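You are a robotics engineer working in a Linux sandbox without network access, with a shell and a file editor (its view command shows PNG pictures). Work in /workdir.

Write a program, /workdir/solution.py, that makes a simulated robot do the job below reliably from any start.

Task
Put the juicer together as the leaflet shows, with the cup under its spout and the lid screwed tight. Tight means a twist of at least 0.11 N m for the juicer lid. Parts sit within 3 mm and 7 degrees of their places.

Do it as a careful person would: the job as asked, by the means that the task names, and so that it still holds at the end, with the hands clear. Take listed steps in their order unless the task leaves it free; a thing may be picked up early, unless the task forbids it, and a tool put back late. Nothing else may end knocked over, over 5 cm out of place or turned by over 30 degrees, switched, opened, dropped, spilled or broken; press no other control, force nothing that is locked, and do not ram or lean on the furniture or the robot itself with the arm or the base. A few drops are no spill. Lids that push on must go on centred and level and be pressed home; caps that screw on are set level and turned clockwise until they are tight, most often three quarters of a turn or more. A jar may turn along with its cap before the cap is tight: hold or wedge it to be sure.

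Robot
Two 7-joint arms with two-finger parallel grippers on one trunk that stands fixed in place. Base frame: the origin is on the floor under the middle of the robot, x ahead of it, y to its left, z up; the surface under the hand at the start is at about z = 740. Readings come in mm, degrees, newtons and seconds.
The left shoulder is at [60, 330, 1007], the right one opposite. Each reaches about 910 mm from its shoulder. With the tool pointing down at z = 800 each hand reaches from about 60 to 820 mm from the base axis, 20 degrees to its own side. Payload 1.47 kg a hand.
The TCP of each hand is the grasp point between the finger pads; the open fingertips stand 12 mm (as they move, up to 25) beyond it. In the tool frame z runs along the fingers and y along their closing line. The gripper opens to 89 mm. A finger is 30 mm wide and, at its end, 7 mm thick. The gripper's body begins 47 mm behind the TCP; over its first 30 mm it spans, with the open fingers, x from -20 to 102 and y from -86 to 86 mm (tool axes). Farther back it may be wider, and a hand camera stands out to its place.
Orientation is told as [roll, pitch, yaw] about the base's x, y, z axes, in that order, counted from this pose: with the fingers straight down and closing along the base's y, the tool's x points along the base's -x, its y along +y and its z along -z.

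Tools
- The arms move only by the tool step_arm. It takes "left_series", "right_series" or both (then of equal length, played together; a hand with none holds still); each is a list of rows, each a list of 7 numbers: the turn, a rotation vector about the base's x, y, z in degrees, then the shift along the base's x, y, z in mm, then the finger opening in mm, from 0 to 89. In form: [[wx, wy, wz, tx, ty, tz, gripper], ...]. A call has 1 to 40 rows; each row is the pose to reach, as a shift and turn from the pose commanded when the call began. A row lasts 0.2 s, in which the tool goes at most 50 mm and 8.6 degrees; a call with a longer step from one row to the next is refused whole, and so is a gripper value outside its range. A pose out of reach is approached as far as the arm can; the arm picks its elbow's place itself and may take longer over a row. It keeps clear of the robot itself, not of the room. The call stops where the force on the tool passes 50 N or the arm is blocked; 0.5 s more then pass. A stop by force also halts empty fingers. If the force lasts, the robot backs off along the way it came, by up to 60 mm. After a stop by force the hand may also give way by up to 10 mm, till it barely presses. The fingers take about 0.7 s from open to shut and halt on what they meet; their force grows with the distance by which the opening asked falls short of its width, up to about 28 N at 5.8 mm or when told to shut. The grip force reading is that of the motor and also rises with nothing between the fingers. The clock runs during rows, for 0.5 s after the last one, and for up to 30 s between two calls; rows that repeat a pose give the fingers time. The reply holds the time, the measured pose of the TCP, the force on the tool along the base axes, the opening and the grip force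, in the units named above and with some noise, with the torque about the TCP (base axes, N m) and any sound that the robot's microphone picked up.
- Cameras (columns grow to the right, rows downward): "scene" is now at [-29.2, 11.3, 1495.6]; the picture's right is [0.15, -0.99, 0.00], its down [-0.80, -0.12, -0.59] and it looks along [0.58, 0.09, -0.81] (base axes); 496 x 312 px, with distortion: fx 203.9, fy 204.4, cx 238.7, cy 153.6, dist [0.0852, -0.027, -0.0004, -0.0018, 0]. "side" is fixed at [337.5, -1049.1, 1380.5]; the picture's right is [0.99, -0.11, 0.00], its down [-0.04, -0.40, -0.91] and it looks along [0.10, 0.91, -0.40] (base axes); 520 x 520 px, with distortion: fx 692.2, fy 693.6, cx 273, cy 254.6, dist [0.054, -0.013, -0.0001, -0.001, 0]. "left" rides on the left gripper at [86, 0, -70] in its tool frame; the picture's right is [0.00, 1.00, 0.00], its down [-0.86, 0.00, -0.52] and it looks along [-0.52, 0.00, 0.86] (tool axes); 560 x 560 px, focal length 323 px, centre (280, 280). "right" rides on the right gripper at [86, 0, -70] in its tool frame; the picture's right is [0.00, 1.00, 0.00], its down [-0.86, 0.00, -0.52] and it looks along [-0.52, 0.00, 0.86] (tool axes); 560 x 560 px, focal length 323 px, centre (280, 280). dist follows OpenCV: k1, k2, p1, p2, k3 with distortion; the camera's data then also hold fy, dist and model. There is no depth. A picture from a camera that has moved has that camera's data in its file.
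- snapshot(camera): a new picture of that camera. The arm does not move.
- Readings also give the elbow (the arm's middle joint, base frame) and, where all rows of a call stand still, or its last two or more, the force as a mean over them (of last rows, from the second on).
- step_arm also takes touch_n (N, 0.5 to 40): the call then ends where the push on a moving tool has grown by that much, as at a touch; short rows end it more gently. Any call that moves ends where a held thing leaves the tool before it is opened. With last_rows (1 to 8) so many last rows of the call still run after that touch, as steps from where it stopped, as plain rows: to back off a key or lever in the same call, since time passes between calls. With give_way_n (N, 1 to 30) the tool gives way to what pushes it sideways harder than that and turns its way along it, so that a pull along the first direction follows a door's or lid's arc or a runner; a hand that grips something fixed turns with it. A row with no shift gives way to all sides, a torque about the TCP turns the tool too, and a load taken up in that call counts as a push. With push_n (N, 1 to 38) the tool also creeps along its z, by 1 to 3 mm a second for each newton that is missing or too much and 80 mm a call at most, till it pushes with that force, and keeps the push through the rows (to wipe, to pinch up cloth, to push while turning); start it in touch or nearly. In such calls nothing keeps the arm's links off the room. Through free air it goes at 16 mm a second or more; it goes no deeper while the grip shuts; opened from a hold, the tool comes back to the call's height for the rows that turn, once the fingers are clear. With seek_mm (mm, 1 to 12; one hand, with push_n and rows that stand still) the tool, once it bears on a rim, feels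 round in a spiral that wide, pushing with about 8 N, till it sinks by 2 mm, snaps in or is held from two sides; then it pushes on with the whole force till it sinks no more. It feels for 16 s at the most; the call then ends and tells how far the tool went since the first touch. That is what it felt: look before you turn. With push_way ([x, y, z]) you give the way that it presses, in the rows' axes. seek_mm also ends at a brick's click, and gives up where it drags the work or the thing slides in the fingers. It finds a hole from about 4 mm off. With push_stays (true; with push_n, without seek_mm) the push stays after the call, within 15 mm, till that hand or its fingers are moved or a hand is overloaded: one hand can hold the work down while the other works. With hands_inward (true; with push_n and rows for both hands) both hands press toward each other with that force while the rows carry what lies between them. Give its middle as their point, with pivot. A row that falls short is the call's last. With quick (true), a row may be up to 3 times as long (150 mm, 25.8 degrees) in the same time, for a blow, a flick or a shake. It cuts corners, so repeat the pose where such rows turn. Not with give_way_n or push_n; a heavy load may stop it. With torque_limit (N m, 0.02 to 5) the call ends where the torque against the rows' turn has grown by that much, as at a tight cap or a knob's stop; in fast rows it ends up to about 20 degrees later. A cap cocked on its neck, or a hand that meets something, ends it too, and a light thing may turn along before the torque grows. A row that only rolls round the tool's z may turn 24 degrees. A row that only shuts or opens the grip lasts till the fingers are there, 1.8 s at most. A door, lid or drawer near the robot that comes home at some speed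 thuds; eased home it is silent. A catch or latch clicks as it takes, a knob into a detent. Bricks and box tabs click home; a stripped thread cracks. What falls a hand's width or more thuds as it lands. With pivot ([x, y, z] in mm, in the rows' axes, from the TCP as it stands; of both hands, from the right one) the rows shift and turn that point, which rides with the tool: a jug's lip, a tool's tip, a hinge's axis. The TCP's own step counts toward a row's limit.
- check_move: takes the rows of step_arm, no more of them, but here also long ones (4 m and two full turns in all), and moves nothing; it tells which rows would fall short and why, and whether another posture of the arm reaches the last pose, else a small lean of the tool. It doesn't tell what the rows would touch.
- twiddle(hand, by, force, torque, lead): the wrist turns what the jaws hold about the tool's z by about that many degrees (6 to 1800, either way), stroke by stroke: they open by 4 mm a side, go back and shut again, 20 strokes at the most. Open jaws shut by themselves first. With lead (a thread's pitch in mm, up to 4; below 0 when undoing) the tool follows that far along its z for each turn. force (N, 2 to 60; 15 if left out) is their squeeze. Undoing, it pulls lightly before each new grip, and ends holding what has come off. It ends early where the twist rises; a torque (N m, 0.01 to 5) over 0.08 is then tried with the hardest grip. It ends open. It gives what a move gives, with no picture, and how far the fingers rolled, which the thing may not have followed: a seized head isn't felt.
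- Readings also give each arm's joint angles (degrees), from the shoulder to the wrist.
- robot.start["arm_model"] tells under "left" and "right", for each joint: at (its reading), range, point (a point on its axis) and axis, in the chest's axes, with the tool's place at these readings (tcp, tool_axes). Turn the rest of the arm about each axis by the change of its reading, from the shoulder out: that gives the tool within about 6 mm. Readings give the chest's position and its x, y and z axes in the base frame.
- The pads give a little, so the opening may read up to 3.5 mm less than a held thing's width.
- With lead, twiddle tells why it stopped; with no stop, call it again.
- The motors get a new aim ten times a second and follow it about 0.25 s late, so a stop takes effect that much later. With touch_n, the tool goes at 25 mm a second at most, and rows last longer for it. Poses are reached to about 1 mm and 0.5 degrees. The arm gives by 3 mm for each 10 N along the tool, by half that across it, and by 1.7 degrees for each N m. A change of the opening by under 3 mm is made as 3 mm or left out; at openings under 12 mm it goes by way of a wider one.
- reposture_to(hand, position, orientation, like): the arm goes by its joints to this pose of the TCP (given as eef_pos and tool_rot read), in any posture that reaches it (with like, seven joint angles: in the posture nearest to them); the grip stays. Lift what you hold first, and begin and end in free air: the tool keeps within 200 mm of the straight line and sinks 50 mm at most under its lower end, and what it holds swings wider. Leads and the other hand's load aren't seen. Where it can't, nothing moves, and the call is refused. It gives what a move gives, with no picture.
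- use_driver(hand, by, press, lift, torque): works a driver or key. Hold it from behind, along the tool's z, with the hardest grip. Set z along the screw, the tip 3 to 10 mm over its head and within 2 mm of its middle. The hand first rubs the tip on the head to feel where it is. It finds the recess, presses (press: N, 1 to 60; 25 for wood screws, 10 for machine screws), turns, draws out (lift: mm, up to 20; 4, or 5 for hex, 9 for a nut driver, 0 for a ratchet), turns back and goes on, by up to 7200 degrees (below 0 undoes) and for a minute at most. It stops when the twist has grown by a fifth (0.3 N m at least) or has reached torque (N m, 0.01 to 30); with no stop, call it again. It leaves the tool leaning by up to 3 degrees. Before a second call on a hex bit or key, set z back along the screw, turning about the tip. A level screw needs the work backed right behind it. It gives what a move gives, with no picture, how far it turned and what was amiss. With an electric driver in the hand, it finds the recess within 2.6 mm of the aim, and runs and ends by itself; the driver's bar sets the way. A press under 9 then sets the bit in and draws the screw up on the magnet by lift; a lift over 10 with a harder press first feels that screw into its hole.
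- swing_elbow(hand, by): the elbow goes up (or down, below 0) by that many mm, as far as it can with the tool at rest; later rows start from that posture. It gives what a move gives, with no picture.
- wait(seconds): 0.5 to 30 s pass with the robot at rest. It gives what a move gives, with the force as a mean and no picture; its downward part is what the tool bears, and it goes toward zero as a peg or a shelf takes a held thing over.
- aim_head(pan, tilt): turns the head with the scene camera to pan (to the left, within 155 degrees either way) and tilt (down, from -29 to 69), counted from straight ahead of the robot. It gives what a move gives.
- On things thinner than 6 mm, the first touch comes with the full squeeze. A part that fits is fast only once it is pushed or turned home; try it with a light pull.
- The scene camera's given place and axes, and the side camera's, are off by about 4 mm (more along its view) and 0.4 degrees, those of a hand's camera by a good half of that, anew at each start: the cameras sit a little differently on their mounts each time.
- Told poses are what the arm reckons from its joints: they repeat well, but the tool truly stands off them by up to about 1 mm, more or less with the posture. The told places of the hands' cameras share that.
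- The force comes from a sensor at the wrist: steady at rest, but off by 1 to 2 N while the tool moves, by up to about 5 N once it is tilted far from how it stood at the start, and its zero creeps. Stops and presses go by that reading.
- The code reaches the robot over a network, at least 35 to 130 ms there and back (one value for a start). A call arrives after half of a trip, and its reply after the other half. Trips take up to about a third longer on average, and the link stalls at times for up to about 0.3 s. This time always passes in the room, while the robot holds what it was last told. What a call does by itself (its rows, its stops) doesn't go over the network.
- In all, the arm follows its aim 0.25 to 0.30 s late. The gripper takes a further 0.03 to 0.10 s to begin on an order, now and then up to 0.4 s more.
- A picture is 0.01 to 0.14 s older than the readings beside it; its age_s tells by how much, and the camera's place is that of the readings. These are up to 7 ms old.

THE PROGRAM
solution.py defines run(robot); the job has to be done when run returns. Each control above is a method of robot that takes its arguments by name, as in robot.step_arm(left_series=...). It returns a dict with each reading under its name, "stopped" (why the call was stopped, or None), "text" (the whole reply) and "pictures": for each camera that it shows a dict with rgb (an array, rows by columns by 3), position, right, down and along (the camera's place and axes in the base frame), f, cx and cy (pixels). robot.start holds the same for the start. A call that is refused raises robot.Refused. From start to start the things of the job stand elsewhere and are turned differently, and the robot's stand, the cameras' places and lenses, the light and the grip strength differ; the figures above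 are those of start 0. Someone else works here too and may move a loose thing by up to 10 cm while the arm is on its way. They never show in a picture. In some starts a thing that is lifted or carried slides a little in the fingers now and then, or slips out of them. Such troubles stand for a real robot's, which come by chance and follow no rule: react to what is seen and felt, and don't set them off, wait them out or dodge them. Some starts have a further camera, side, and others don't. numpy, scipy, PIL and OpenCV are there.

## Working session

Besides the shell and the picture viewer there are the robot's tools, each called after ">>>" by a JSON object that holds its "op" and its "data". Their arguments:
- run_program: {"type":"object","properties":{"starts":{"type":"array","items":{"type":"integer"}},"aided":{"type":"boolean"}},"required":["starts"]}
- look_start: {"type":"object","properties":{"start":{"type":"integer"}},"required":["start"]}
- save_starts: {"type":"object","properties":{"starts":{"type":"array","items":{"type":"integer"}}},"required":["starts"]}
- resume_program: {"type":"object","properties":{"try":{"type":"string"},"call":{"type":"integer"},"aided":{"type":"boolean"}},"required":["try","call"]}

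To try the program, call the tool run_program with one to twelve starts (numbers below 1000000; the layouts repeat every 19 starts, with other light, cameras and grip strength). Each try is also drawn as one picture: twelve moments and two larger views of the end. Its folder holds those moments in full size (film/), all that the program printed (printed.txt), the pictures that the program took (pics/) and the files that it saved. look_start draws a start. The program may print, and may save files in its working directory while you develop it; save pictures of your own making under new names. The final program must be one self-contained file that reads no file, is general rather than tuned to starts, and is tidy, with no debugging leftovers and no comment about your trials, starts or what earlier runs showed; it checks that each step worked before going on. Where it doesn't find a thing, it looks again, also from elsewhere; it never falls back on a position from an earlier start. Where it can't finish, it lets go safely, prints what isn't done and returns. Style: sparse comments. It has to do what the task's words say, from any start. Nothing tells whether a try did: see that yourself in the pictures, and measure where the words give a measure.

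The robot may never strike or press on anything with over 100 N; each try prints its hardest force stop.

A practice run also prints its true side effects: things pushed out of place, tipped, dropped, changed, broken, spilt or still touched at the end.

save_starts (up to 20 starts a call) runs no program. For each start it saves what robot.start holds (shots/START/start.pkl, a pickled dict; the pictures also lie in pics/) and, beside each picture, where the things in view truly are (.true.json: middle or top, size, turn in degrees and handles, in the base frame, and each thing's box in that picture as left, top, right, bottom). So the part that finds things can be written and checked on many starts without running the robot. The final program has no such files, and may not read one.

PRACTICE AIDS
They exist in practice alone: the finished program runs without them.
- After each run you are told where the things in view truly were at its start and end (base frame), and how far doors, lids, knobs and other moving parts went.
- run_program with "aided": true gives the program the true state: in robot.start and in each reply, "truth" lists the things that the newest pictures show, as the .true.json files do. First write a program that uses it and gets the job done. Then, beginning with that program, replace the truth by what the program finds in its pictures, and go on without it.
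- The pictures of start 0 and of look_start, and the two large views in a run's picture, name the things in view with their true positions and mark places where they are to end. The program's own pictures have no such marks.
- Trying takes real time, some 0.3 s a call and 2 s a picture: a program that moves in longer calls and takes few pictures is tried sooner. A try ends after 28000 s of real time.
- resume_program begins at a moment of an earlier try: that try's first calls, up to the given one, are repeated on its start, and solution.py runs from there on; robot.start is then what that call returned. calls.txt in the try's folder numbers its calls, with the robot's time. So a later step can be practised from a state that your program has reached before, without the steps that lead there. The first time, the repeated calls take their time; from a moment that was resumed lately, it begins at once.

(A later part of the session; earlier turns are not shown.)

```bash
cd /workdir && ls && wc -l src/* && cat build.sh && cat src/10_head.py src/20_shapes.py src/25_parts.py
```

```text
build.sh
dev
pics
runs
shots
solution.py
src
start0
  131 src/10_head.py
  122 src/20_shapes.py
  115 src/25_parts.py
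  137 src/30_vision.py
  138 src/35_find.py
  223 src/40_arm.py
  187 src/50_plan.py
  408 src/60_job.py
 1461 total
#!/bin/sh
cd /workdir
python - "$1" <<'P'
import glob,sys
s='\n\n'.join(open(f).read().rstrip('\n')+'\n' for f in sorted(glob.glob('src/*.py')))
if sys.argv[1]=='dev': s+=open('dev/hooks.py').read()
open('solution.py','w').write(s); compile(s,'s','exec'); print(len(s.split('\n')),'lines')
P
"""Assembles the slow juicer in the leaflet's order: cup, bowl, cage, sieve, auger, lid, pusher.

Lengths are in mm, angles in degrees, poses are 4 x 4 matrices in the base frame.
"""
from dataclasses import dataclass, replace
from itertools import islice

import cv2
import numpy as np
from scipy.spatial.transform import Rotation

TABLE = 740.0
HANDS = ("left", "right")
ORIGIN = np.zeros(3)
UP = np.array([0.0, 0.0, 1.0])
TOOL_DOWN = np.diag([-1.0, 1.0, -1.0])


class Trouble(Exception):
    """A step that did not work."""


# ---------------------------------------------------------------- vectors and poses

def sin(angle):
    return np.sin(np.radians(angle))


def cos(angle):
    return np.cos(np.radians(angle))


def acos(ratio):
    return np.degrees(np.arccos(np.clip(ratio, -1, 1)))


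def atan(y, x):
    return np.degrees(np.arctan2(y, x))


def wrap(angle):
    return (angle + 180.0) % 360.0 - 180.0


def dot(a, b):
    return (a * b).sum(-1)


def length(vector):
    return np.linalg.norm(vector, axis=-1)


def unit(vector):
    return vector / (length(vector)[..., None] + 1e-9)


def across(vector, axis):
    return unit(vector - dot(vector, axis)[..., None] * axis)


def heading(angle):
    return np.stack([cos(angle), sin(angle), np.zeros_like(angle)], -1)


def bearing(vector):
    return atan(vector[..., 1], vector[..., 0])


def frame(position=ORIGIN, axes=np.eye(3)):
    pose = np.eye(4)
    pose[:3, :3], pose[:3, 3] = axes, position
    return pose


def turn(vector):
    return Rotation.from_rotvec(vector, degrees=True).as_matrix()


def turn_between(start, end):
    return Rotation.from_matrix(end[:3, :3] @ start[:3, :3].T).as_rotvec(degrees=True)


def turn_about(point, vector):
    return frame(point, turn(vector)) @ frame(-point)


def upright(position, yaw=0.0):
    return frame(position, turn(yaw * UP))


def shifted(pose, by):
    pose = np.array(pose)
    pose[..., :3, 3] += by
    return pose


def at_height(pose, z):
    pose = np.array(pose)
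    pose[..., 2, 3] = z
    return pose


def apply(pose, points):
    moved = np.asarray(points, float) @ np.swapaxes(pose[..., :3, :3], -1, -2)
    return moved + (pose[:3, 3] if pose.ndim == 2 else pose[..., None, :3, 3])


def inverse(pose):
    return np.linalg.inv(pose)


def lean(pose):
    """The angle between the pose's z axis and the vertical."""
    return acos(pose[..., 2, 2])


def apart(a, b):
    return length(a[:2, 3] - b[:2, 3])


def highest(array):
    return np.unravel_index(np.argmax(array), array.shape)


def grid(*axes):
    return np.stack(np.meshgrid(*axes, indexing="ij"), -1).reshape(-1, len(axes)).astype(float)


def span(half, step):
    n = int(round(half / step))
    return np.arange(-n, n + 1) * step
# ---------------------------------------------------------------- shapes
# A shape gives the edges that show from an eye in its own frame, as points and their tangents.

def mirrored(segments):
    segments = np.reshape(segments, (-1, 2, 3))
    return np.vstack([segments, segments * [1, -1, 1]])


def circle(radius, z, count=None):
    angles = np.linspace(0, 360, count or int(16 + 1.2 * radius), endpoint=False)
    return radius * heading(angles) + z * UP, heading(angles + 90)


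def line(start, end, spacing):
    count = max(2, int(length(end - start) / spacing))
    return np.linspace(start, end, 2 * count + 1)[1::2], np.tile(unit(end - start), (count, 1))


def joined(pieces):
    return tuple(np.vstack(column) for column in zip(*pieces))


class Wires:
    """Straight edges."""

    def __init__(self, segments, spacing):
        self.points, self.tangents = joined(line(start, end, spacing) for start, end in segments)

    def edges(self, eye):
        return self.points, self.tangents

    def covers(self, points, eye):
        return np.zeros(len(points), bool)


class Slab(Wires):
    """A convex plate, given by one half of its outline."""

    def __init__(self, corners, bottom, top, spacing):
        super().__init__(mirrored([[*a, 0, *b, 0] for a, b in zip(corners, corners[1:])]), spacing)
        self.bottom, self.top = bottom, top
        self.outward = np.cross(self.tangents, UP)
        self.outward *= np.sign(dot(self.points - self.points.mean(0), self.outward))[:, None]

    def edges(self, eye):
        facing = dot(eye - self.points, self.outward)[:, None] > 0
        return self.points + np.where(facing, self.bottom, self.top) * UP, self.tangents


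class Turned:
    """A body of revolution: its outer profile and its sharp rings as (radius, height) pairs.

    The sides are those stretches of the profile whose contour shows.
    """

    def __init__(self, profile, rings, sides=(), opaque=True):
        self.profile, self.sides, self.opaque = np.array(profile, float), sides, opaque
        self.radius, self.height = self.profile.max(0)
        self.middle, self.size = self.height / 2 * UP, np.hypot(self.radius, self.height / 2)
        self.rings = [circle(*ring) for ring in rings]
        self.cloud = np.vstack([circle(r, z, 24)[0] for r, z in self.profile])

    def covers(self, points, eye):
        """Whether the body stands between each of the points and the eye."""
        steps = np.linspace(2, length(points - self.middle) + self.size, 36, axis=1)
        rays = points[:, None] + steps[..., None] * unit(eye - points)[:, None]
        limit = np.interp(rays[..., 2], self.profile[:, 1], self.profile[:, 0] - 0.15, left=0, right=0)
        return (length(rays[..., :2]) < limit).any(1)

    def contour(self, eye):
        """Lines along the sides where they turn away from the eye, and the arcs that join them."""
        grazing = {}
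        for i in self.sides:
            (r0, z0), (r1, z1) = self.profile[i:i + 2]
            grazing[i] = acos((r0 + (r1 - r0) * (eye[2] - z0) / (z1 - z0)) / max(length(eye[:2]), 1.0))
            for way in (-1, 1) if 25 < grazing[i] < 155 else ():
                out = heading(bearing(eye) + way * grazing[i])
                yield line(r0 * out + z0 * UP, r1 * out + z1 * UP, 4)
            if i - 1 in grazing:
                points, tangents = circle(r0, z0)
                away = np.abs(wrap(bearing(points) - bearing(eye)))
                between = (away > grazing[i - 1]) & (away < grazing[i])
                yield points[between], tangents[between]

    def edges(self, eye):
        points, tangents = joined([*self.rings, *self.contour(eye)])
        shown = ~self.covers(points, eye) if self.opaque else slice(None)
        return points[shown], tangents[shown]


class Group:
    """Shapes that hide one another, each with its offset; screens only hide."""

    def __init__(self, members, screens=()):
        self.members, self.screens = list(members), list(screens)

    def covers(self, points, eye, apart_from=None):
        covered = np.zeros(len(points), bool)
        for shape, offset in self.members + self.screens:
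            if shape is not apart_from:
                covered |= shape.covers(points - offset, eye - offset)
        return covered

    def edges(self, eye):
        pieces = []
        for shape, offset in self.members:
            points, tangents = shape.edges(eye - offset)
            shown = ~self.covers(points + offset, eye, apart_from=shape)
            pieces.append((points[shown] + offset, tangents[shown]))
        return joined(pieces)


class Above:
    """The edges of a shape from some height up."""

    def __init__(self, shape, height):
        self.shape, self.height = shape, height

    def edges(self, eye):
        points, tangents = self.shape.edges(eye)
        shown = points[:, 2] >= self.height
        return points[shown], tangents[shown]
# ---------------------------------------------------------------- the juicer's parts

@dataclass(frozen=True)
class Grip:
    tips: float                 # height of the holding fingertips over the part's foot
    ready: float                # openings: on the way in, as asked to hold, as read when holding
    hold: float
    width: float
    offset: float = 0.0         # of the TCP from the part's axis, along the closing line
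    tilts: tuple = (0,)         # of the tool against the part's axis
    slack: float = 0.0          # the lean at which the part is let go, to right itself

    @property
    def inside(self):
        return self.hold > self.ready


@dataclass(frozen=True, eq=False)
class Part:
    name: str
    body: Turned
    marks: tuple                # the rings that show best from above
    patch: tuple                # inner radius, outer radius and height of an evenly coloured area
    colour: tuple               # of that area against the table: brightness, red to green, green to blue
    seat: tuple = (0, 0, 0)     # its foot's place in the motor's frame
    sunk: float = 0.0           # how much of it is hidden there
    rests: tuple = ()           # the leans at which it lies when it has fallen over
    grip: Grip = None
    waist: Grip = None          # across its body, for when it lies
    key: Slab = None            # what shows which way it is turned

    @property
    def shape(self):
        return Group([(self.body, ORIGIN), (self.key, ORIGIN)]) if self.key else self.body

    @property
    def key_shape(self):
        return Group([(self.key, ORIGIN)], screens=[(self.body, ORIGIN)])

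    @property
    def top(self):
        return Above(self.shape, self.sunk)

    def middle(self, pose):
        return apply(pose, self.body.middle)

    def resting(self, pose, floor=TABLE):
        return shifted(pose, (floor - apply(pose, self.body.cloud)[:, 2].min()) * UP)

    def on_table(self, pose):
        return pose[2, 3] < self.resting(pose)[2, 3] + 5


SIDEWAYS = tuple(way * tilt for way in (-1, 1) for tilt in (60, 70, 80, 90, 105, 120, 135))

MOTOR = Part(
    "motor",
    Turned([(64, 12), (64, 40), (62.5, 75), (60, 100), (57.2, 111.5), (55.4, 120), (54.9, 131.5)],
           [(54.9, 131.5), (49.1, 131.5), (55.5, 120), (57.3, 111.5), (64.2, 12.5)], sides=(0, 1, 2)),
    marks=((54.9, 131.5), (49.1, 131.5)), patch=(50, 54, 131), colour=(0.47, 0.99, 0.94),
    key=Slab([(-67.5, 0), (-67.5, 43), (-64.5, 55), (-55, 64.5), (-43, 67.3), (70, 67.3), (132, 45.8),
              (145, 37), (149.5, 24), (149.5, 0)], 1, 11.5, spacing=5))
CUP = Part(
    "cup",
    Turned([(28.3, 0), (28.5, 84.3)], [(28.6, 84.1), (26.3, 84.1), (28.4, 0)], sides=(0,)),
    marks=((27.5, 84),), patch=(0, 22, 70), colour=(0.5, 0.86, 1.9), seat=(110, 0, 12),
    rests=(90,), grip=Grip(tips=63, ready=85, hold=0, width=56, tilts=(0, -15, 15, -25, 25)),
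    waist=Grip(tips=22, ready=85, hold=0, width=56, tilts=SIDEWAYS, slack=15))
BOWL = Part(
    "bowl",
    Turned([(47.8, 0), (56, 64), (56, 84)], [(56, 83.8), (52.8, 83.8), (45.2, 4.5), (47.8, 0.3)], opaque=False),
    marks=((55.5, 84), (45.5, 4)), patch=(10, 50, 84), colour=(0.82, 0.96, 0.98), seat=(0, 0, 120),
    rests=(83,), grip=Grip(tips=66.5, ready=30, hold=0, width=4.8, offset=54.5),
    key=Slab([(54, 7.7), (102.8, 7.7), (102.8, 0)], 5.5, 17, spacing=2))
CAGE = Part(
    "cage",
    Turned([(42, 0), (49.3, 47), (49.3, 56)], [(49.3, 56), (45.3, 56), (45, 47.2), (39.7, 8.8), (39.7, 0.9)],
           opaque=False),
    marks=((49.3, 56), (45.3, 56)), patch=(46, 48.5, 56), colour=(1.05, 1.6, 1.55), seat=(0, 0, 125),
    sunk=40, rests=(81,), grip=Grip(tips=46, ready=54, hold=73, width=73))
SIEVE = Part(
    "sieve",
    Turned([(27.6, 0), (43.5, 59.9), (51.7, 60), (51.9, 67)], [(52, 66.6), (41.9, 66.7), (51.7, 60), (27.7, 0.9)],
           sides=(0,)),
    marks=((52, 66.6), (41.9, 66.7)), patch=(43, 51, 67), colour=(0.42, 1.0, 0.94), seat=(0, 0, 125),
    sunk=62, rests=(69,), grip=Grip(tips=53, ready=44, hold=63, width=63))
AUGER = Part(
    "auger",
    Turned([(21.5, 0), (26, 14), (27.8, 27), (25.5, 38), (20, 50), (7.9, 60.6), (7.8, 76)],
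           [(7.8, 75.6), (8, 60.6), (21.5, 0)], sides=range(6)),
    marks=((28, 25), (7.2, 76)), patch=(0, 20, 35), colour=(0.47, 1.38, 1.4), seat=(0, 0, 129),
    rests=(80, 100, 118), grip=Grip(tips=62.5, ready=45, hold=0, width=16),
    waist=Grip(tips=13, ready=85, hold=0, width=55, tilts=SIDEWAYS, slack=20))
LID = Part(
    "lid",
    Turned([(60.3, 0), (60.5, 12), (24.3, 14), (24.3, 86.6)],
           [(60.3, 0.1), (60.6, 11.5), (24.3, 86.4), (21.9, 86.6), (24.4, 14.2)], sides=(2,)),
    marks=((60.5, 6), (23.5, 86.5)), patch=(28, 58, 12), colour=(0.5, 1.0, 0.93), seat=(0, 0, 194),
    rests=(116,), grip=Grip(tips=55.3, ready=80, hold=0, width=48.8))
PUSHER = Part(
    "pusher",
    Turned([(20.1, 0), (20.1, 65.3), (26.1, 65.4), (26.1, 70.5), (10.9, 73), (10.9, 91)],
           [(20.2, 1), (26.2, 65.4), (26.1, 70.1), (11, 73), (11, 90.3)], sides=(0, 4)),
    marks=((26.1, 68), (11, 90)), patch=(0, 24, 70), colour=(1.5, 1.02, 0.98), seat=(0, 0, 215),
    sunk=62, rests=(85,), grip=Grip(tips=75.5, ready=50, hold=0, width=22, tilts=(0, -10, 10, -20, 20)),
    waist=Grip(tips=18, ready=70, hold=0, width=40, tilts=SIDEWAYS, slack=10))
STEPS = (CUP, BOWL, CAGE, SIEVE, AUGER, LID, PUSHER)
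THINGS = (MOTOR, *STEPS)

OPEN_FINGERS = Wires(mirrored([
    [15.7, -52.4, -30.9, 15.6, -52.4, -10.2], [16.7, -50.7, -7.5, 16.7, -50.7, 6.1],
    [16.9, -50.1, 8.1, 16.9, -45.5, 8.2], [11.0, -44.0, 9.8, -11.1, -43.9, 9.4],
    [-14.2, -44.3, 5.5, -14.5, -44.4, -26.3], [18.0, -54.2, -31.4, 17.6, -51.3, -30.4],
    [19.6, -56.6, -38.4, 19.3, -55.6, -34.9]]), spacing=1.2)
CAMERA_MOUNT = frame((85.66, 0, -70.43), turn((0, -31.14, 0)) @ turn((0, 0, 90)))
```

```bash
cd /workdir && cat src/30_vision.py src/35_find.py
```

```text
# ---------------------------------------------------------------- fitting shapes to pictures

def sample(image, uv):
    flat = uv.reshape(-1, 2).astype(np.float32)
    count = len(flat)
    flat = np.resize(flat, (count // 1024 + 1, 1024, 2))
    values = cv2.remap(image, flat, None, cv2.INTER_LINEAR)
    return values.reshape(-1, *image.shape[2:])[:count].reshape(uv.shape[:-1] + image.shape[2:])


def gradients(image):
    return cv2.Sobel(image, cv2.CV_32F, 1, 0, scale=0.125), cv2.Sobel(image, cv2.CV_32F, 0, 1, scale=0.125)


def grain(gx, gy, faint):
    """The direction across edges as the cosine and sine of its doubled angle, fading out on plain ground."""
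    xx, yy, xy = dot(gx, gx), dot(gy, gy), dot(gx, gy)
    return np.dstack([xx - yy, 2 * xy]) / (xx + yy + faint ** 2)[..., None]


@dataclass
class Fit:
    pose: np.ndarray
    support: float              # the share of the edge points in view that lie on an edge
    count: int                  # edge points in view


def best_fit(fits):
    return max(fits, key=lambda fit: fit.support)


class View:
    """A hand camera's picture with its pose and the pixels that the hand leaves free."""

    def __init__(self, picture, camera):
        self.camera, self.eye = camera, camera[:3, 3]
        self.focal = picture["f"]
        self.centre = np.array([picture["cx"], picture["cy"]])
        self.rgb = np.asarray(picture["rgb"], np.float32)
        self.tone = cv2.GaussianBlur(np.sqrt(self.rgb + 4), (0, 0), 0.9)
        self.gx, self.gy = gradients(self.tone)
        self.faint = 3 * max(float(np.percentile(np.hypot(length(self.gx), length(self.gy)), 30)), 0.015)
        self.grain = grain(self.gx, self.gy, self.faint)
        self.free = np.zeros(self.rgb.shape[:2], np.float32)
        self.free[4:-4, 4:-4] = 1

    def project(self, points):
        q = (points - self.eye) @ self.camera[:3, :3]
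        return self.centre + self.focal * q[..., :2] / np.maximum(q[..., 2:], 1.0)

    def hide(self, points):
        hull = cv2.convexHull(np.clip(self.project(points), -3000, 3000).astype(np.int32))
        cv2.fillConvexPoly(self.free, hull, 0)

    def outline(self, shape, pose):
        """The shape's edges that this camera can see: points, and their normals in the picture."""
        points, tangents = shape.edges(apply(inverse(pose), self.eye))
        points = apply(pose, points)
        along = unit(self.project(points + 0.2 * tangents @ pose[:3, :3].T) - self.project(points))
        return points, along[:, ::-1] * [1, -1]

    def slope(self, uv, normal):
        return sample(self.gx, uv) * normal[..., :1] + sample(self.gy, uv) * normal[..., 1:]

    def nearest_edges(self, uv, normal, reach):
        """For each point, the offset along its normal to the likeliest edge, and a weight."""
        steps = span(reach + 1, 0.5)
        scan = uv[:, None] + steps[:, None] * normal[:, None]
        along = (normal[:, ::-1] * [1, -1])[:, None]
        size = length(sum(self.slope(scan + k * along, normal[:, None]) for k in (-2, 0, 2)) / 3)
        before, here, after = size[:, :-2], size[:, 1:-1], size[:, 2:]
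        clear = here ** 2 / (here ** 2 + self.faint ** 2)
        merit = ((here > before) & (here >= after)) * clear * here ** 0.3 * np.exp(-2 * (steps[1:-1] / reach) ** 2)
        pick = np.arange(len(uv)), merit.argmax(1)
        bend = np.minimum(before[pick] - 2 * here[pick] + after[pick], -1e-9)
        offset = steps[1:-1][pick[1]] + np.clip(0.25 * (before[pick] - after[pick]) / bend, -0.25, 0.25)
        return offset, clear[pick] * (merit[pick] > 0) * (sample(self.free, uv) > 0.99)

    def agreement(self, shape, poses, shifts, blur):
        """How well the picture's edges run along the shape's, for each pose and shift."""
        field = np.dstack([self.grain * self.free[..., None], self.free])
        if blur:
            field = cv2.GaussianBlur(field, (0, 0), blur * self.focal / length(poses[0][:3, 3] - self.eye))
        scores = []
        for pose in poses:
            points, normal = self.outline(shape, pose)
            stride = max(1, len(points) // (70 if blur else 130))
            x, y = normal[::stride].T
            seen = sample(field, self.project(points[::stride] + shifts[:, None]))
            scores.append((seen[..., 0] @ (x * x - y * y) + seen[..., 1] @ (2 * x * y)) / (seen[..., 2].sum(1) + 20))
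        return np.array(scores)

    def ranked(self, shape, poses, shifts, blur=0.0):
        """Each pose with its best shift, the best first."""
        scores = self.agreement(shape, poses, shifts, blur)
        return [shifted(poses[i], shifts[scores[i].argmax()]) for i in np.argsort(-scores.max(1))]

    def best_of(self, shape, poses, shifts, blur=0.0):
        return self.ranked(shape, poses, shifts, blur)[0]

    def refine(self, shape, pose, spread, prior=None, pivot=ORIGIN, reaches=(4, 3, 2, 2, 1.5, 1.5)):
        """Fits the pose to the edges; spread is the room for the pivot's three shifts and three turns."""
        prior = pose if prior is None else prior
        stiffness = np.diag(1 / np.maximum(spread, 1e-4) ** 2)
        for reach in reaches:
            centre = apply(pose, pivot)
            points, normal = self.outline(shape, pose)
            uv = self.project(points)
            offsets, weights = self.nearest_edges(uv, normal, reach)
            pull = np.stack([dot(self.project(points + 0.1 * e) - uv, normal) / 0.1 for e in np.eye(3)], 1)
            rows = np.hstack([pull, np.radians(np.cross(points - centre, pull))])
            drift = np.concatenate([centre - apply(prior, pivot), turn_between(prior, pose)])
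            step = np.zeros(6)
            for _ in range(3):
                w = weights / (1 + ((offsets - rows @ step) / (0.3 * reach)) ** 2)
                step = np.linalg.solve(rows.T * w @ rows + stiffness, rows.T @ (w * offsets) - stiffness @ drift)
            pose = shifted(turn_about(centre, step[3:]) @ pose, step[:3])
        count = int((sample(self.free, uv) > 0.99).sum())
        return Fit(pose, float(weights[np.abs(offsets - rows @ step) < 1.0].sum() / max(count, 1)), count)

    def likeness(self, points, colour):
        """How near the picture comes to the colour at the points, from 0 to 1."""
        uv = self.project(points)
        rgb = (sample(self.rgb, uv) + 2) / (np.median(self.rgb[::4, ::4][self.free[::4, ::4] > 0], axis=0) + 2)
        seen = np.stack([rgb.mean(-1), rgb[..., 0] / rgb[..., 1], rgb[..., 1] / rgb[..., 2]], -1)
        vivid = length(np.log(colour[1:]))
        off = np.log(seen / colour) / [0.4 + 0.5 * vivid, 0.17, 0.25]
        return np.float32(np.exp(-0.5 * dot(off, off))) * sample(self.free, uv)


def camera_mount(picture):
    """The hand camera's pose in the tool frame, from where the open fingers show in its picture."""
    view = View(picture, CAMERA_MOUNT)
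    shifts = grid(span(5, 0.5), span(5, 0.5), span(11, 1)) @ CAMERA_MOUNT[:3, :3].T
    fit = view.refine(OPEN_FINGERS, view.best_of(OPEN_FINGERS, [np.eye(4)], shifts), [2, 2, 2, 0.2, 0.2, 0.2],
                      prior=np.eye(4), pivot=view.eye)
    return replace(fit, pose=inverse(fit.pose) @ CAMERA_MOUNT)
# ---------------------------------------------------------------- finding things

CELL = 2.0
PLACES = grid(np.arange(80, 960, CELL), np.arange(-680, 740, CELL), [TABLE]).reshape(440, -1, 3)
TABLE_COLOUR = (1, 1, 1)


def gather(field, inner, outer, pattern=np.ones_like):
    """The field's mean on an annulus around each place, weighted by a pattern of the angle."""
    x, y = np.meshgrid(*[span(outer + 2 * CELL, CELL)] * 2)
    radius = np.hypot(x, y)
    weight = np.exp(-((radius - np.clip(radius, inner, outer)) / CELL) ** 2)
    return cv2.filter2D(field, -1, weight / weight.sum() * pattern(2 * atan(y, x)), borderType=cv2.BORDER_CONSTANT)


def peaks(score, count, spacing, least):
    for _ in range(count):
        if score.max() < least:
            return
        place = PLACES[highest(score)]
        score = score * (length(PLACES - place) > spacing)
        yield place


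def tipped(point, place, leans, step):
    """Poses that bring the point to the place, leaning every way."""
    return [upright(place, yaw) @ frame(axes=turn((0, angle, 0))) @ frame(-point)
            for angle in leans for yaw in (range(0, 360, step) if angle else [0])]


def turn_to_key(view, part, pose, reach=16):
    """Turns the pose about its axis to where the part's key shows, if it has one."""
    if not part.key:
        return pose
    return view.best_of(part.key_shape, [pose @ upright(ORIGIN, yaw) for yaw in span(reach, 2)], ORIGIN[None], 0.7)


def close_in(view, shape, pose, pivot, depth):
    """Fits a pose that may be off by a centimetre and ten degrees, and in height by the depth."""
    def around(pose, scale):
        poses = [pose @ turn_about(pivot, vector) for vector in scale * grid(span(12, 6), span(12, 6), [0])]
        return view.ranked(shape, poses, scale * grid(span(15, 3), span(15, 3), span(depth, 6)), blur=1.5 * scale)

    starts = [pose, *(around(rough, 0.35)[0] for rough in [pose, *around(pose, 1.0)[:5]])]
    return best_fit(view.refine(shape, start, [4, 4, 1 + depth / 3, 4, 4, 4], pivot=pivot) for start in starts)


def measure(view, part, pose):
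    """The part's pose in a close view, from a rough one."""
    sunk = 0 if part.on_table(pose) else part.sunk
    pivot = (sunk + part.body.height) / 2 * UP
    fit = close_in(view, Above(part.body, sunk), pose, pivot, depth=12)
    if part.key:
        fit = view.refine(part.shape, turn_to_key(view, part, fit.pose), [1, 1, 1, 1, 1, 2], pivot=pivot)
    return fit


def find_standing(view, part):
    """Poses of the part upright on the table, from where its rings and its colour show."""
    rings = 0
    for radius, z in part.marks:
        uv = view.project(PLACES + z * UP)
        field = grain(*gradients(sample(view.tone, uv)), view.faint) * sample(view.free, uv)[..., None]
        rings += gather(field[..., 0], radius, radius, cos) + gather(field[..., 1], radius, radius, sin)
    inner, outer, z = part.patch
    colour = gather(view.likeness(PLACES + z * UP, part.colour), inner, outer)
    for place in peaks(np.maximum(rings, 0) / len(part.marks) * colour, count=3, spacing=12, least=0.04):
        pose = view.best_of(part.body, [upright(place)], grid(span(4, 1), span(4, 1), [0]))
        yield view.refine(part.body, pose, [3, 3, 1, 0, 0, 0]).pose


def find_lying(view, part):
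    """Poses of the part on its side, from where its outline and its colour show."""
    body, level, guesses = part.body, PLACES + part.body.radius * UP, []
    colour = (view.likeness(level, part.colour) - view.likeness(level, TABLE_COLOUR)).clip(0)
    colour = gather(colour, 0, 0.7 * body.radius).clip(0)
    for x, y in grid(np.arange(30, PLACES.shape[0] - 30, 60), np.arange(30, PLACES.shape[1] - 30, 60)).astype(int):
        tile = np.s_[x - 30:x + 30:2, y - 30:y + 30:2]
        if colour[tile].max() > 0.15 * colour.max():
            poses = [part.resting(pose) for pose in tipped(body.middle, PLACES[x, y], part.rests, 12)]
            shifts = PLACES[tile].reshape(-1, 3) - PLACES[x, y]
            scores = view.agreement(body, poses, shifts, blur=1.5) * colour[tile].ravel() ** 0.5
            i, j = highest(scores)
            guesses.append((scores.max(), shifted(poses[i], shifts[j])))
    for _, pose in sorted(guesses, key=lambda guess: -guess[0])[:4]:
        either_way = (turn_about(part.middle(pose), yaw * UP) @ pose for yaw in (0, 180))
        yield best_fit(close_in(view, body, start, body.middle, depth=0) for start in either_way).pose


def find_perched(view, part, seat):
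    """Poses of the part in its seat, or askew on top of it."""
    shape, top = Above(part.body, part.sunk), part.body.height * UP
    poses = tipped(top, apply(seat, top), (0, 12, 24, 36, 48), 30)
    for pose in [seat, *view.ranked(shape, poses, grid(span(56, 4), span(56, 4), np.arange(0, 80, 8)), 2.0)[:2]]:
        yield close_in(view, shape, pose, top, depth=12).pose


def merit(view, part, pose):
    """How well the part's edges and colour show at about that pose, from 0 to 1."""
    fit = view.refine(part.shape if part.on_table(pose) else part.top, pose, [2, 2, 2, 1, 1, 1], pivot=part.body.middle)
    inner, outer, z = part.patch
    patch = np.vstack([circle(radius, z, 24)[0] for radius in np.linspace(inner, outer, 5)[1:]])
    return fit.support * view.likeness(apply(fit.pose, patch), part.colour).mean() ** 0.5


class Sighting:
    """A pose at which a part seems to be, with its merits in the view that found it and in others."""

    def __init__(self, view, part, pose):
        self.part, self.pose, self.eye, self.share = part, pose, view.eye, 1.0
        if part.key:
            self.pose = view.refine(part.shape, turn_to_key(view, part, pose, 180), [2, 2, 1, 0, 0, 3]).pose
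            key = view.refine(part.key_shape, self.pose, [0.3, 0.3, 0.3, 0, 0, 0.3], reaches=(1.5,))
            self.share = 0.5 + 0.5 * min(1.0, key.support * key.count / 22) * min(1.0, key.support / 0.6)
        self.own, self.others = merit(view, part, self.pose), {}
        self.middle = part.middle(self.pose)

    def rating(self, views):
        for view in views:
            if view not in self.others and length(view.eye - self.eye) > 80:
                self.others[view] = merit(view, self.part, self.pose)
        return self.share * (self.own + sum(sorted(self.others.values())[-2:])) / 3


def right_way_round(view, pose):
    """The cup's pose with its mouth at the proper end, if the view shows the rim's inner edge or its lack."""
    body = CUP.body
    poses = [pose, pose @ turn_about(body.middle, (180, 0, 0))]
    averted, facing = sorted(poses, key=lambda candidate: apply(inverse(candidate), view.eye)[2])
    fitted = view.refine(body, facing, [1, 1, 1, 1, 1, 1], pivot=body.middle).pose
    points, normal = view.outline(Turned(body.profile, [(26.3, 84.1)]), fitted)
    uv = view.project(points)
    rim = view.project(points + 2.3 * across(points - fitted[:3, 3], fitted[:3, 2])) - uv
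    plain = (np.abs(dot(rim, normal)) > 2.2) & (sample(view.free, uv) > 0.99)
    offsets, weights = view.nearest_edges(uv, normal, 1.5)
    if plain.sum() < 8:
        return pose
    return facing if (weights * (np.abs(offsets) < 1))[plain].mean() > 0.45 else averted
```

```bash
cd /workdir && cat src/40_arm.py src/50_plan.py
```

```text
# ---------------------------------------------------------------- the arms

SHOULDERS = {"left": np.array([60.0, 330.0, 1007.0]), "right": np.array([60.0, -330.0, 1007.0])}
MIRROR = {"left": 1, "right": -1}
UPPER_ARM, FOREARM = np.array([293.0, 52.5]), np.array([342.5, 77.5])      # along the link, and across it
WRIST_BACK, WRIST_ASIDE, WRIST_RADIUS = 247.0, 76.0, 55.0
STRETCH = 640.0
OPEN = 89.0


def fingertip(gap):
    """How far the fingertips stand beyond the TCP."""
    return np.sqrt(55.0 ** 2 - (gap / 2 - 8.9) ** 2) - 30.0


def hand_blocks(gap):
    """Convex blocks, in the tool frame, that enclose what the hand's camera sees of the hand."""
    half, tip = gap / 2, fingertip(gap)
    finger = grid([-16, 18], [half - 1, half + 8.5], [tip - 46, tip])
    knuckle = np.vstack([grid([-17, 22], [half - 2, half + 22], [tip - 41]),
                         grid([-17, 22], [half - 10, half + 48], [-50])])
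    body = grid([-40, 32], [-90, 90], [-47])
    return [finger, knuckle, finger * [1, -1, 1], knuckle * [1, -1, 1], body]


def hand_points(gap):
    """Points on the outside of the hand and its camera, in the tool frame."""
    half, tip = gap / 2, fingertip(gap)
    side = np.vstack([grid([-15, 0, 15], [half + 8], [tip, tip - 20]),
                      grid([-20, 0, 20], [half + 22], [tip - 44]),
                      grid([-20, 0, 20], [max(half + 42, 56)], [-47])])
    return np.vstack([side, side * [1, -1, 1], grid(span(38, 19), span(44, 22), [-47]),
                      grid([55, 70, 85, 102], span(20, 20), [-54]), grid([108], span(20, 20), [-85]),
                      *(circle(WRIST_RADIUS, z, 12)[0] for z in (-90, -140, -190))])


def withdrawn(tool, by):
    return tool @ frame(-by * UP)


def pointing_down(position, yaw):
    return upright(position, yaw) @ frame(axes=TOOL_DOWN)


class Posture:
    """The arm at a tool pose, or at an array of them, with its elbow over the line from shoulder to wrist."""

    def __init__(self, side, tool):
        axis = tool[..., :3, 2]
        flange = tool[..., :3, 3] - WRIST_BACK * axis - SHOULDERS[side]
        upper, fore, forearm = length(UPPER_ARM), length(FOREARM), heading(bearing(flange))
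        for _ in range(4):
            aside = across(forearm, axis)
            wrist = flange - WRIST_ASIDE * aside
            out, reach, far = heading(bearing(wrist)), length(wrist[..., :2]), length(wrist)
            slope = atan(reach, wrist[..., 2])
            lift = slope - acos((upper ** 2 + far ** 2 - fore ** 2) / (2 * upper * far)) - bearing(UPPER_ARM)
            drop = slope + acos((fore ** 2 + far ** 2 - upper ** 2) / (2 * fore * far)) + bearing(FOREARM)
            forearm = sin(drop)[..., None] * out + cos(drop)[..., None] * UP
        left = np.cross(UP, out)
        self.swing = bearing(wrist)
        self.limb = SHOULDERS[side] + np.stack([wrist - back * forearm for back in range(0, 400, 80)], -2)
        self.twist = -MIRROR[side] * atan(dot(axis, left), dot(axis, np.cross(left, forearm)))
        self.bend = acos(dot(axis, forearm))
        self.roll = MIRROR[side] * atan(dot(aside, tool[..., :3, 1]), dot(aside, tool[..., :3, 0]))
        self.joints = [-MIRROR[side] * self.swing, lift, 0 * lift, drop - lift, self.twist, self.bend, self.roll]
        spare = STRETCH ** 2 - reach ** 2
        self.headroom = np.where(spare > 0, np.sqrt(np.abs(spare)) - wrist[..., 2], -STRETCH)
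        self.excess = np.maximum(reach - np.sqrt(np.abs(STRETCH ** 2 - wrist[..., 2] ** 2)), 0)[..., None] * out
        self.easy = ((np.abs(self.twist) < 110) & (self.bend > 12) & (self.bend < 140) & (np.abs(self.roll) < 158)
                     & (dot(aside, across(forearm, axis)) > 0.99) & (reach > 130)
                     & (length((wrist + SHOULDERS[side] * [0, 2, 0])[..., :2]) > 240))


def straight(start, end, step, turn_step=7.5, spin=0.0):
    """Poses from start to end; spin is the part of the turn that is made about the vertical."""
    rest, shift = turn_between(start, upright(ORIGIN, -spin) @ end), (end - start)[:3, 3]
    count = int(max(length(shift) / step, (abs(spin) + length(rest)) / turn_step)) + 1
    return [frame(start[:3, 3] + s * shift, turn(s * spin * UP) @ turn(s * rest) @ start[:3, :3])
            for s in np.linspace(0, 1, count + 1)[1:]]


def crossing(side, start, end, start_roll, step=30.0):
    """Poses from start over to end, turning the way round that keeps the wrist in its range."""
    first, last = Posture(side, start), Posture(side, end)
    spin = wrap(bearing(end[:3, 1]) - bearing(start[:3, 1]))
    spin += 360 * round((MIRROR[side] * (last.roll - start_roll) + wrap(last.swing - first.swing) - spin) / 360)
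    return np.array([start, *straight(start, end, step, spin=spin)])


def lifted(side, way, height):
    """The poses at that height: lower toward an end that the arm can't reach so high, else drawn in."""
    tops = way[:, 2, 3] + Posture(side, way).headroom.clip(0)
    tops = np.minimum(tops, np.maximum(height, way[:, 2, 3]))
    way = at_height(way, np.maximum(np.minimum(tops, height), np.linspace(tops[0], tops[-1], len(way))))
    return shifted(way, -Posture(side, way).excess)


class Arm:
    """One arm with its gripper and camera."""

    def __init__(self, robot, side, readings):
        self.robot, self.side, self.readings = robot, side, readings
        self.aim = self.pose
        self.opening = OPEN
        self.mount = CAMERA_MOUNT
        self.hold = None
        self.parked = False

    def read(self, name):
        return self.readings[f"{self.side}_{name}"]

    @property
    def pose(self):
        axes = Rotation.from_euler("xyz", self.read("tool_rot"), degrees=True).as_matrix()
        return frame(self.read("eef_pos"), axes @ TOOL_DOWN)

    @property
    def roll(self):
        return self.read("joint angles")[6]

    def headroom(self, tool):
        return float(Posture(self.side, tool).headroom)

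    def call(self, control, **arguments):
        try:
            reply = getattr(self.robot, control)(**arguments)
        except self.robot.Refused as refusal:
            raise Trouble(f"{control} was refused: {refusal}") from None
        self.readings.update(reply)
        if self.hold and "left the tool" in (reply.get("stopped") or ""):
            part, self.hold, self.aim = self.hold.part, None, self.pose
            raise Trouble(f"the {part.name} slipped out of the fingers")
        return reply

    def arrived(self, goal):
        """Takes note of where the last call has left the arm's aim."""
        miss, twist = length((self.pose - goal)[:3, 3]), length(turn_between(self.pose, goal))
        self.aim = goal if miss < 1.5 and twist < 1.2 and not self.readings["stopped"] else self.pose
        return miss < 4 and twist < 3 and not self.readings["stopped"]

    def follow(self, poses, **limits):
        """Goes through the poses, and tells whether it got to the last."""
        self.parked = False
        for first in range(0, len(poses), 20):
            batch = poses[first:first + 20]
            rows = [[*turn_between(self.aim, pose), *(pose - self.aim)[:3, 3], self.opening] for pose in batch]
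            self.call("step_arm", **{f"{self.side}_series": np.round(rows, 3).tolist()}, **limits)
            if not self.arrived(batch[-1]):
                return False
        return True

    def move(self, goal, step=30.0):
        for _ in range(2):
            if self.follow(straight(self.aim, goal, step)):
                return
            if self.readings["stopped"]:
                raise Trouble(f"the {self.side} arm was stopped")
        raise Trouble(f"the {self.side} arm can't reach")

    def feel(self, goal, newtons=5, step=5.0):
        """Goes slowly, and tells whether it got there without a touch."""
        return self.follow(straight(self.aim, goal, step), touch_n=newtons)

    def rise(self, by, step=30.0):
        room = min(by, self.headroom(self.aim))
        if room > 1:
            self.move(shifted(self.aim, room * UP), step)

    def withdraw(self, by, step=30.0):
        self.follow([pose for pose in straight(self.aim, withdrawn(self.aim, by), step) if self.headroom(pose) > 0])

    def press(self, newtons, **options):
        self.call("step_arm", **{f"{self.side}_series": [[0, 0, 0, 0, 0, 0, self.opening]] * 4},
                  push_n=newtons, push_way=[0, 0, -1], **options)
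        self.aim = self.pose

    def twiddle(self, **options):
        reply = self.call("twiddle", hand=self.side, **options)
        self.aim = self.pose
        return reply

    def set_fingers(self, opening):
        self.opening = float(opening)
        self.follow([self.aim] * 2)

    def raise_elbow(self, goal):
        angles = Rotation.from_matrix(goal[:3, :3] @ TOOL_DOWN).as_euler("xyz", degrees=True)
        self.call("reposture_to", hand=self.side, position=goal[:3, 3].tolist(), orientation=angles.tolist(),
                  like=[float(angle) for angle in Posture(self.side, goal).joints])
        if not self.arrived(goal):
            raise Trouble(f"the {self.side} arm did not get into its posture")

    def get_to(self, corners, step):
        """Goes by the corners, or by the joints where the arm's posture doesn't allow that."""
        if not self.follow([pose for a, b in zip([self.aim, *corners], corners) for pose in straight(a, b, step, 8)]):
            if self.readings["stopped"]:
                raise Trouble(f"the {self.side} arm was stopped")
            self.raise_elbow(corners[-1])

    def cross(self, goal, height):
        """Rises to the height, unless it is higher already, and goes over to above the goal."""
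        height = max(height, self.aim[2, 3])
        way = crossing(self.side, self.aim, goal, self.roll, step=30 if self.hold else 36)
        way = lifted(self.side, way, height)
        if way[0, 2, 3] > self.aim[2, 3] + 1:
            self.get_to([way[0]], step=30)
        self.get_to(way[1:], step=45)
        if abs(self.read("joint angles")[2]) > 20 and not self.hold:
            self.raise_elbow(way[-1])

    def view(self, picture):
        view = View(picture, self.pose @ self.mount)
        for block in hand_blocks(self.read("finger_gap")):
            view.hide(apply(self.pose, block))
        return view

    def picture(self):
        self.call("wait", seconds=0.5)
        return self.call("snapshot", camera=self.side)["pictures"][self.side]

    def look(self):
        return self.view(self.picture())
# ---------------------------------------------------------------- planning

YAWS = np.arange(0, 360, 10)
TURNS = np.array([upright(ORIGIN, yaw) for yaw in YAWS])
HOVER, NEAR = 60.0, 30.0
PAD_DEPTH, HALF_FINGER = 10.0, 15.0
LOOSE_TOP = TABLE + max(part.body.height for part in STEPS)
FALLEN = 50.0
NEVER = 1e6


def outside(points, places):
    """How far the points lie outside the area that the places span."""
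    corners = cv2.convexHull(np.float32(places))[:, 0]
    normals = unit((np.roll(corners, -1, 0) - corners)[:, ::-1] * [1, -1])
    return dot(points[..., None, :2] - corners, normals).max(-1)


def columns(part, pose):
    """Upright columns that enclose a thing, as x, y, radius and top."""
    discs = [(0, radius, z) for radius, z in part.body.profile]
    discs += {MOTOR: [(0, 14, 152), (0, 85, 12), (90, 66, 14)], BOWL: [(85, 22, 18)]}.get(part, [])
    return [np.insert(apply(pose, (x, 0, z)) + radius * sin(lean(pose)) * UP, 2, radius) for x, radius, z in discs]


@dataclass
class Room:
    """What stands on the table, and the places where the table is known to have been free."""
    columns: np.ndarray
    places: list

    def beside(self, points):
        return length(points[..., None, :2] - self.columns[:, :2]) - self.columns[:, 2]

    def clearance(self, points):
        return np.maximum(self.beside(points), points[..., 2:] - self.columns[:, 3]).min(-1, initial=NEVER)

    def gap(self, points, posture):
        """The least clearance of the hand's points and the forearm, whose place is less certain."""
        return np.minimum(self.clearance(points).min(-1), self.clearance(posture.limb).min(-1) - 1.4 * WRIST_RADIUS)

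    def top(self, points, margin, least=TABLE):
        return np.where(self.beside(points) < margin, self.columns[:, 3], least).max(-1, initial=least)

    def around(self, pose):
        """The room without what the pose stands on or in."""
        return Room(self.columns[self.beside(pose[:3, 3]) > 0], self.places)

    def drop_to(self, pose):
        """The way down to the pose from just over what it stands in."""
        return max(25.0, self.top(pose[:3, 3], 0) + 8 - pose[2, 3])

    def strays(self, points):
        """How far low points reach into the unknown."""
        beyond = outside(points, self.places + [shoulder[:2] for shoulder in SHOULDERS.values()])
        return np.where(points[..., 2] < TABLE + 280, beyond, 0).max(-1, initial=0)

    def free_spots(self, part):
        """Places with room for the part, some way apart, those within best reach of both arms first."""
        spots = grid(np.arange(200, 900, 20), np.arange(-600, 600, 20), [TABLE])
        spare = self.beside(spots).min(1) - (104 if part.key else part.body.radius) - 20
        far = np.max([length((spots - shoulder)[:, :2]) for shoulder in SHOULDERS.values()], axis=0)
        chosen = []
        for i in np.argsort(np.maximum(far, 550) - np.minimum(spare, 60)):
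            if spare[i] > 0 and outside(spots[i], self.places) < -10 and all(length(spots[i] - s) > 50 for s in chosen):
                chosen.append(spots[i])
        return chosen


@dataclass
class Hold:
    part: Part
    grip: Grip
    tool: np.ndarray            # the tool's pose in the part's frame

    @property
    def points(self):
        """The hand and its load, in the tool frame."""
        return np.vstack([hand_points(self.grip.width), apply(inverse(self.tool), self.part.body.cloud)])

    def at(self, goal):
        """The tool's pose that stands the part at the goal."""
        tilted = frame(axes=turn(self.grip.slack * unit(np.cross(UP, self.tool[:3, 2]))))
        middle = apply(tilted, self.part.body.middle) * [1, 1, 0]
        return goal @ self.part.resting(shifted(tilted, -middle), floor=0) @ self.tool

    def stand_off(self, tool):
        """The tool drawn aside far enough for its camera to see past the part."""
        return shifted(tool, -(40.0 if self.part.body.radius > 40 else 0.0) * heading(bearing(tool[..., :3, 0])))


def holds(part, grip):
    for tilt in grip.tilts:
        axes = turn((0, tilt, 0)) @ TOOL_DOWN
        pads = grip.tips + PAD_DEPTH * cos(tilt) + HALF_FINGER * abs(sin(tilt))
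        for offset in sorted({grip.offset, -grip.offset}):
            yield Hold(part, grip, withdrawn(frame((0, offset, pads), axes), fingertip(grip.width) - PAD_DEPTH))


def strain(side, grip, stages, room):
    """What speaks against each of the ways to work; stages holds their tool poses, the lowest first."""
    arm = Posture(side, stages)
    points = apply(stages, hand_points(max(grip.ready, grip.hold)))
    gap = room.gap(points, arm).min(0)
    floor = points[0, ..., 2].min(-1) - TABLE
    cost = (0.4 * np.maximum(25 - gap, 0) + 0.2 * np.maximum(15 - floor, 0) + 0.04 * room.strays(points[0])
            + 0.03 * np.maximum(80 - arm.headroom.min(0), 0) + 0.1 * np.maximum(np.abs(arm.roll).max(0) - 125, 0)
            + 0.2 * np.maximum(30 - arm.bend.min(0), 0) + 0.12 * (180 - lean(stages[0])))
    return np.where((arm.easy & (arm.headroom > 0)).all(0) & (gap > 4) & (floor > 4), cost, NEVER)


def takings(side, hold, source, room):
    """The tool poses and costs of taking the part, for each turn about its axis."""
    tools = source @ TURNS @ hold.tool
    return tools, strain(side, hold.grip, np.array([tools, withdrawn(tools, HOVER)]), room.around(source))


def placings(side, hold, goal, room):
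    """The tool poses and costs of putting the part at the goal, for each turn about its axis."""
    tools = hold.at(goal @ TURNS)
    over = shifted(tools, room.drop_to(goal) * UP)
    stages = np.array([tools, over, hold.stand_off(over), withdrawn(tools, NEAR)])
    return tools, strain(side, hold.grip, stages, room.around(goal))


def cruise_height(way, points, room):
    """The TCP's height at which the points pass well over all that stands on the way, or may stand there."""
    points = apply(at_height(way, 0), points)
    return (room.top(points, margin=40, least=LOOSE_TOP) + 30 - points[..., 2]).max()


def way_is_clear(side, hold, start, end, room):
    way = crossing(side, start, end, Posture(side, start).roll)
    way = lifted(side, way, cruise_height(way, hold.points, room))
    arm = Posture(side, way)
    return arm.easy.all() and room.gap(apply(way, hold.points), arm).min() > 4


@dataclass
class Transfer:
    cost: float
    side: str
    hold: Hold
    goal: np.ndarray


def plan_transfer(part, grip, source, goal, room):
    """The cheapest way to take the part to the goal with one hand, if there is any."""
    options = []
    for side in HANDS:
        for hold in holds(part, grip):
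            takes, take_costs = takings(side, hold, source, room)
            if take_costs.min() >= NEVER:
                continue
            puts, put_costs = placings(side, hold, goal, room)
            turns = wrap(bearing(puts[:, :3, 1]) - bearing(takes[:, :3, 1])[:, None])
            costs = take_costs[:, None] + put_costs + 0.005 * np.abs(turns)
            if part.key:
                key_from_camera = np.abs(wrap(YAWS + bearing(apply(hold.tool, CAMERA_MOUNT[:3, 3]))))
                costs = np.where(np.eye(len(YAWS)), costs + 0.3 * np.maximum(key_from_camera - 50, 0), NEVER)
            options += [(costs[i, j], side, replace(hold, tool=TURNS[i] @ hold.tool), puts[j])
                        for i, j in np.argwhere(costs < NEVER) if j % 3 == 0 or j == costs[i].argmin()]
    for cost, side, hold, put in sorted(options, key=lambda option: option[0])[:80]:
        if way_is_clear(side, hold, source @ hold.tool, hold.stand_off(put), room):
            return Transfer(cost, side, hold, goal)
    return None


def relay_grips(part, source):
    """The grips to choose from, in rounds; a fallen part that can't be stood up is first laid in the open."""
    if lean(source) < FALLEN:
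        return [[replace(part.grip, tilts=span(30, 10))]]
    usual = replace(part.grip, tilts=span(40 if part.grip.offset or part.grip.inside else 90, 10))
    if part.waist:
        return [[usual, part.waist], [replace(part.waist, slack=part.rests[0])]]
    return [[usual]]


def plan_relay(part, source, seat, room):
    """A way to bring the part to a free place from which it can be taken to its seat."""
    spots = (upright(place, bearing(seat[:3, 0])) for place in room.free_spots(part)[:20])
    spots = list(islice((spot for spot in spots if plan_transfer(part, part.grip, spot, seat, room)), 6))
    for grips in relay_grips(part, source):
        plans = [plan for grip in grips for spot in spots if (plan := plan_transfer(part, grip, source, spot, room))]
        if plans:
            return min(plans, key=lambda plan: plan.cost)
    return None
```

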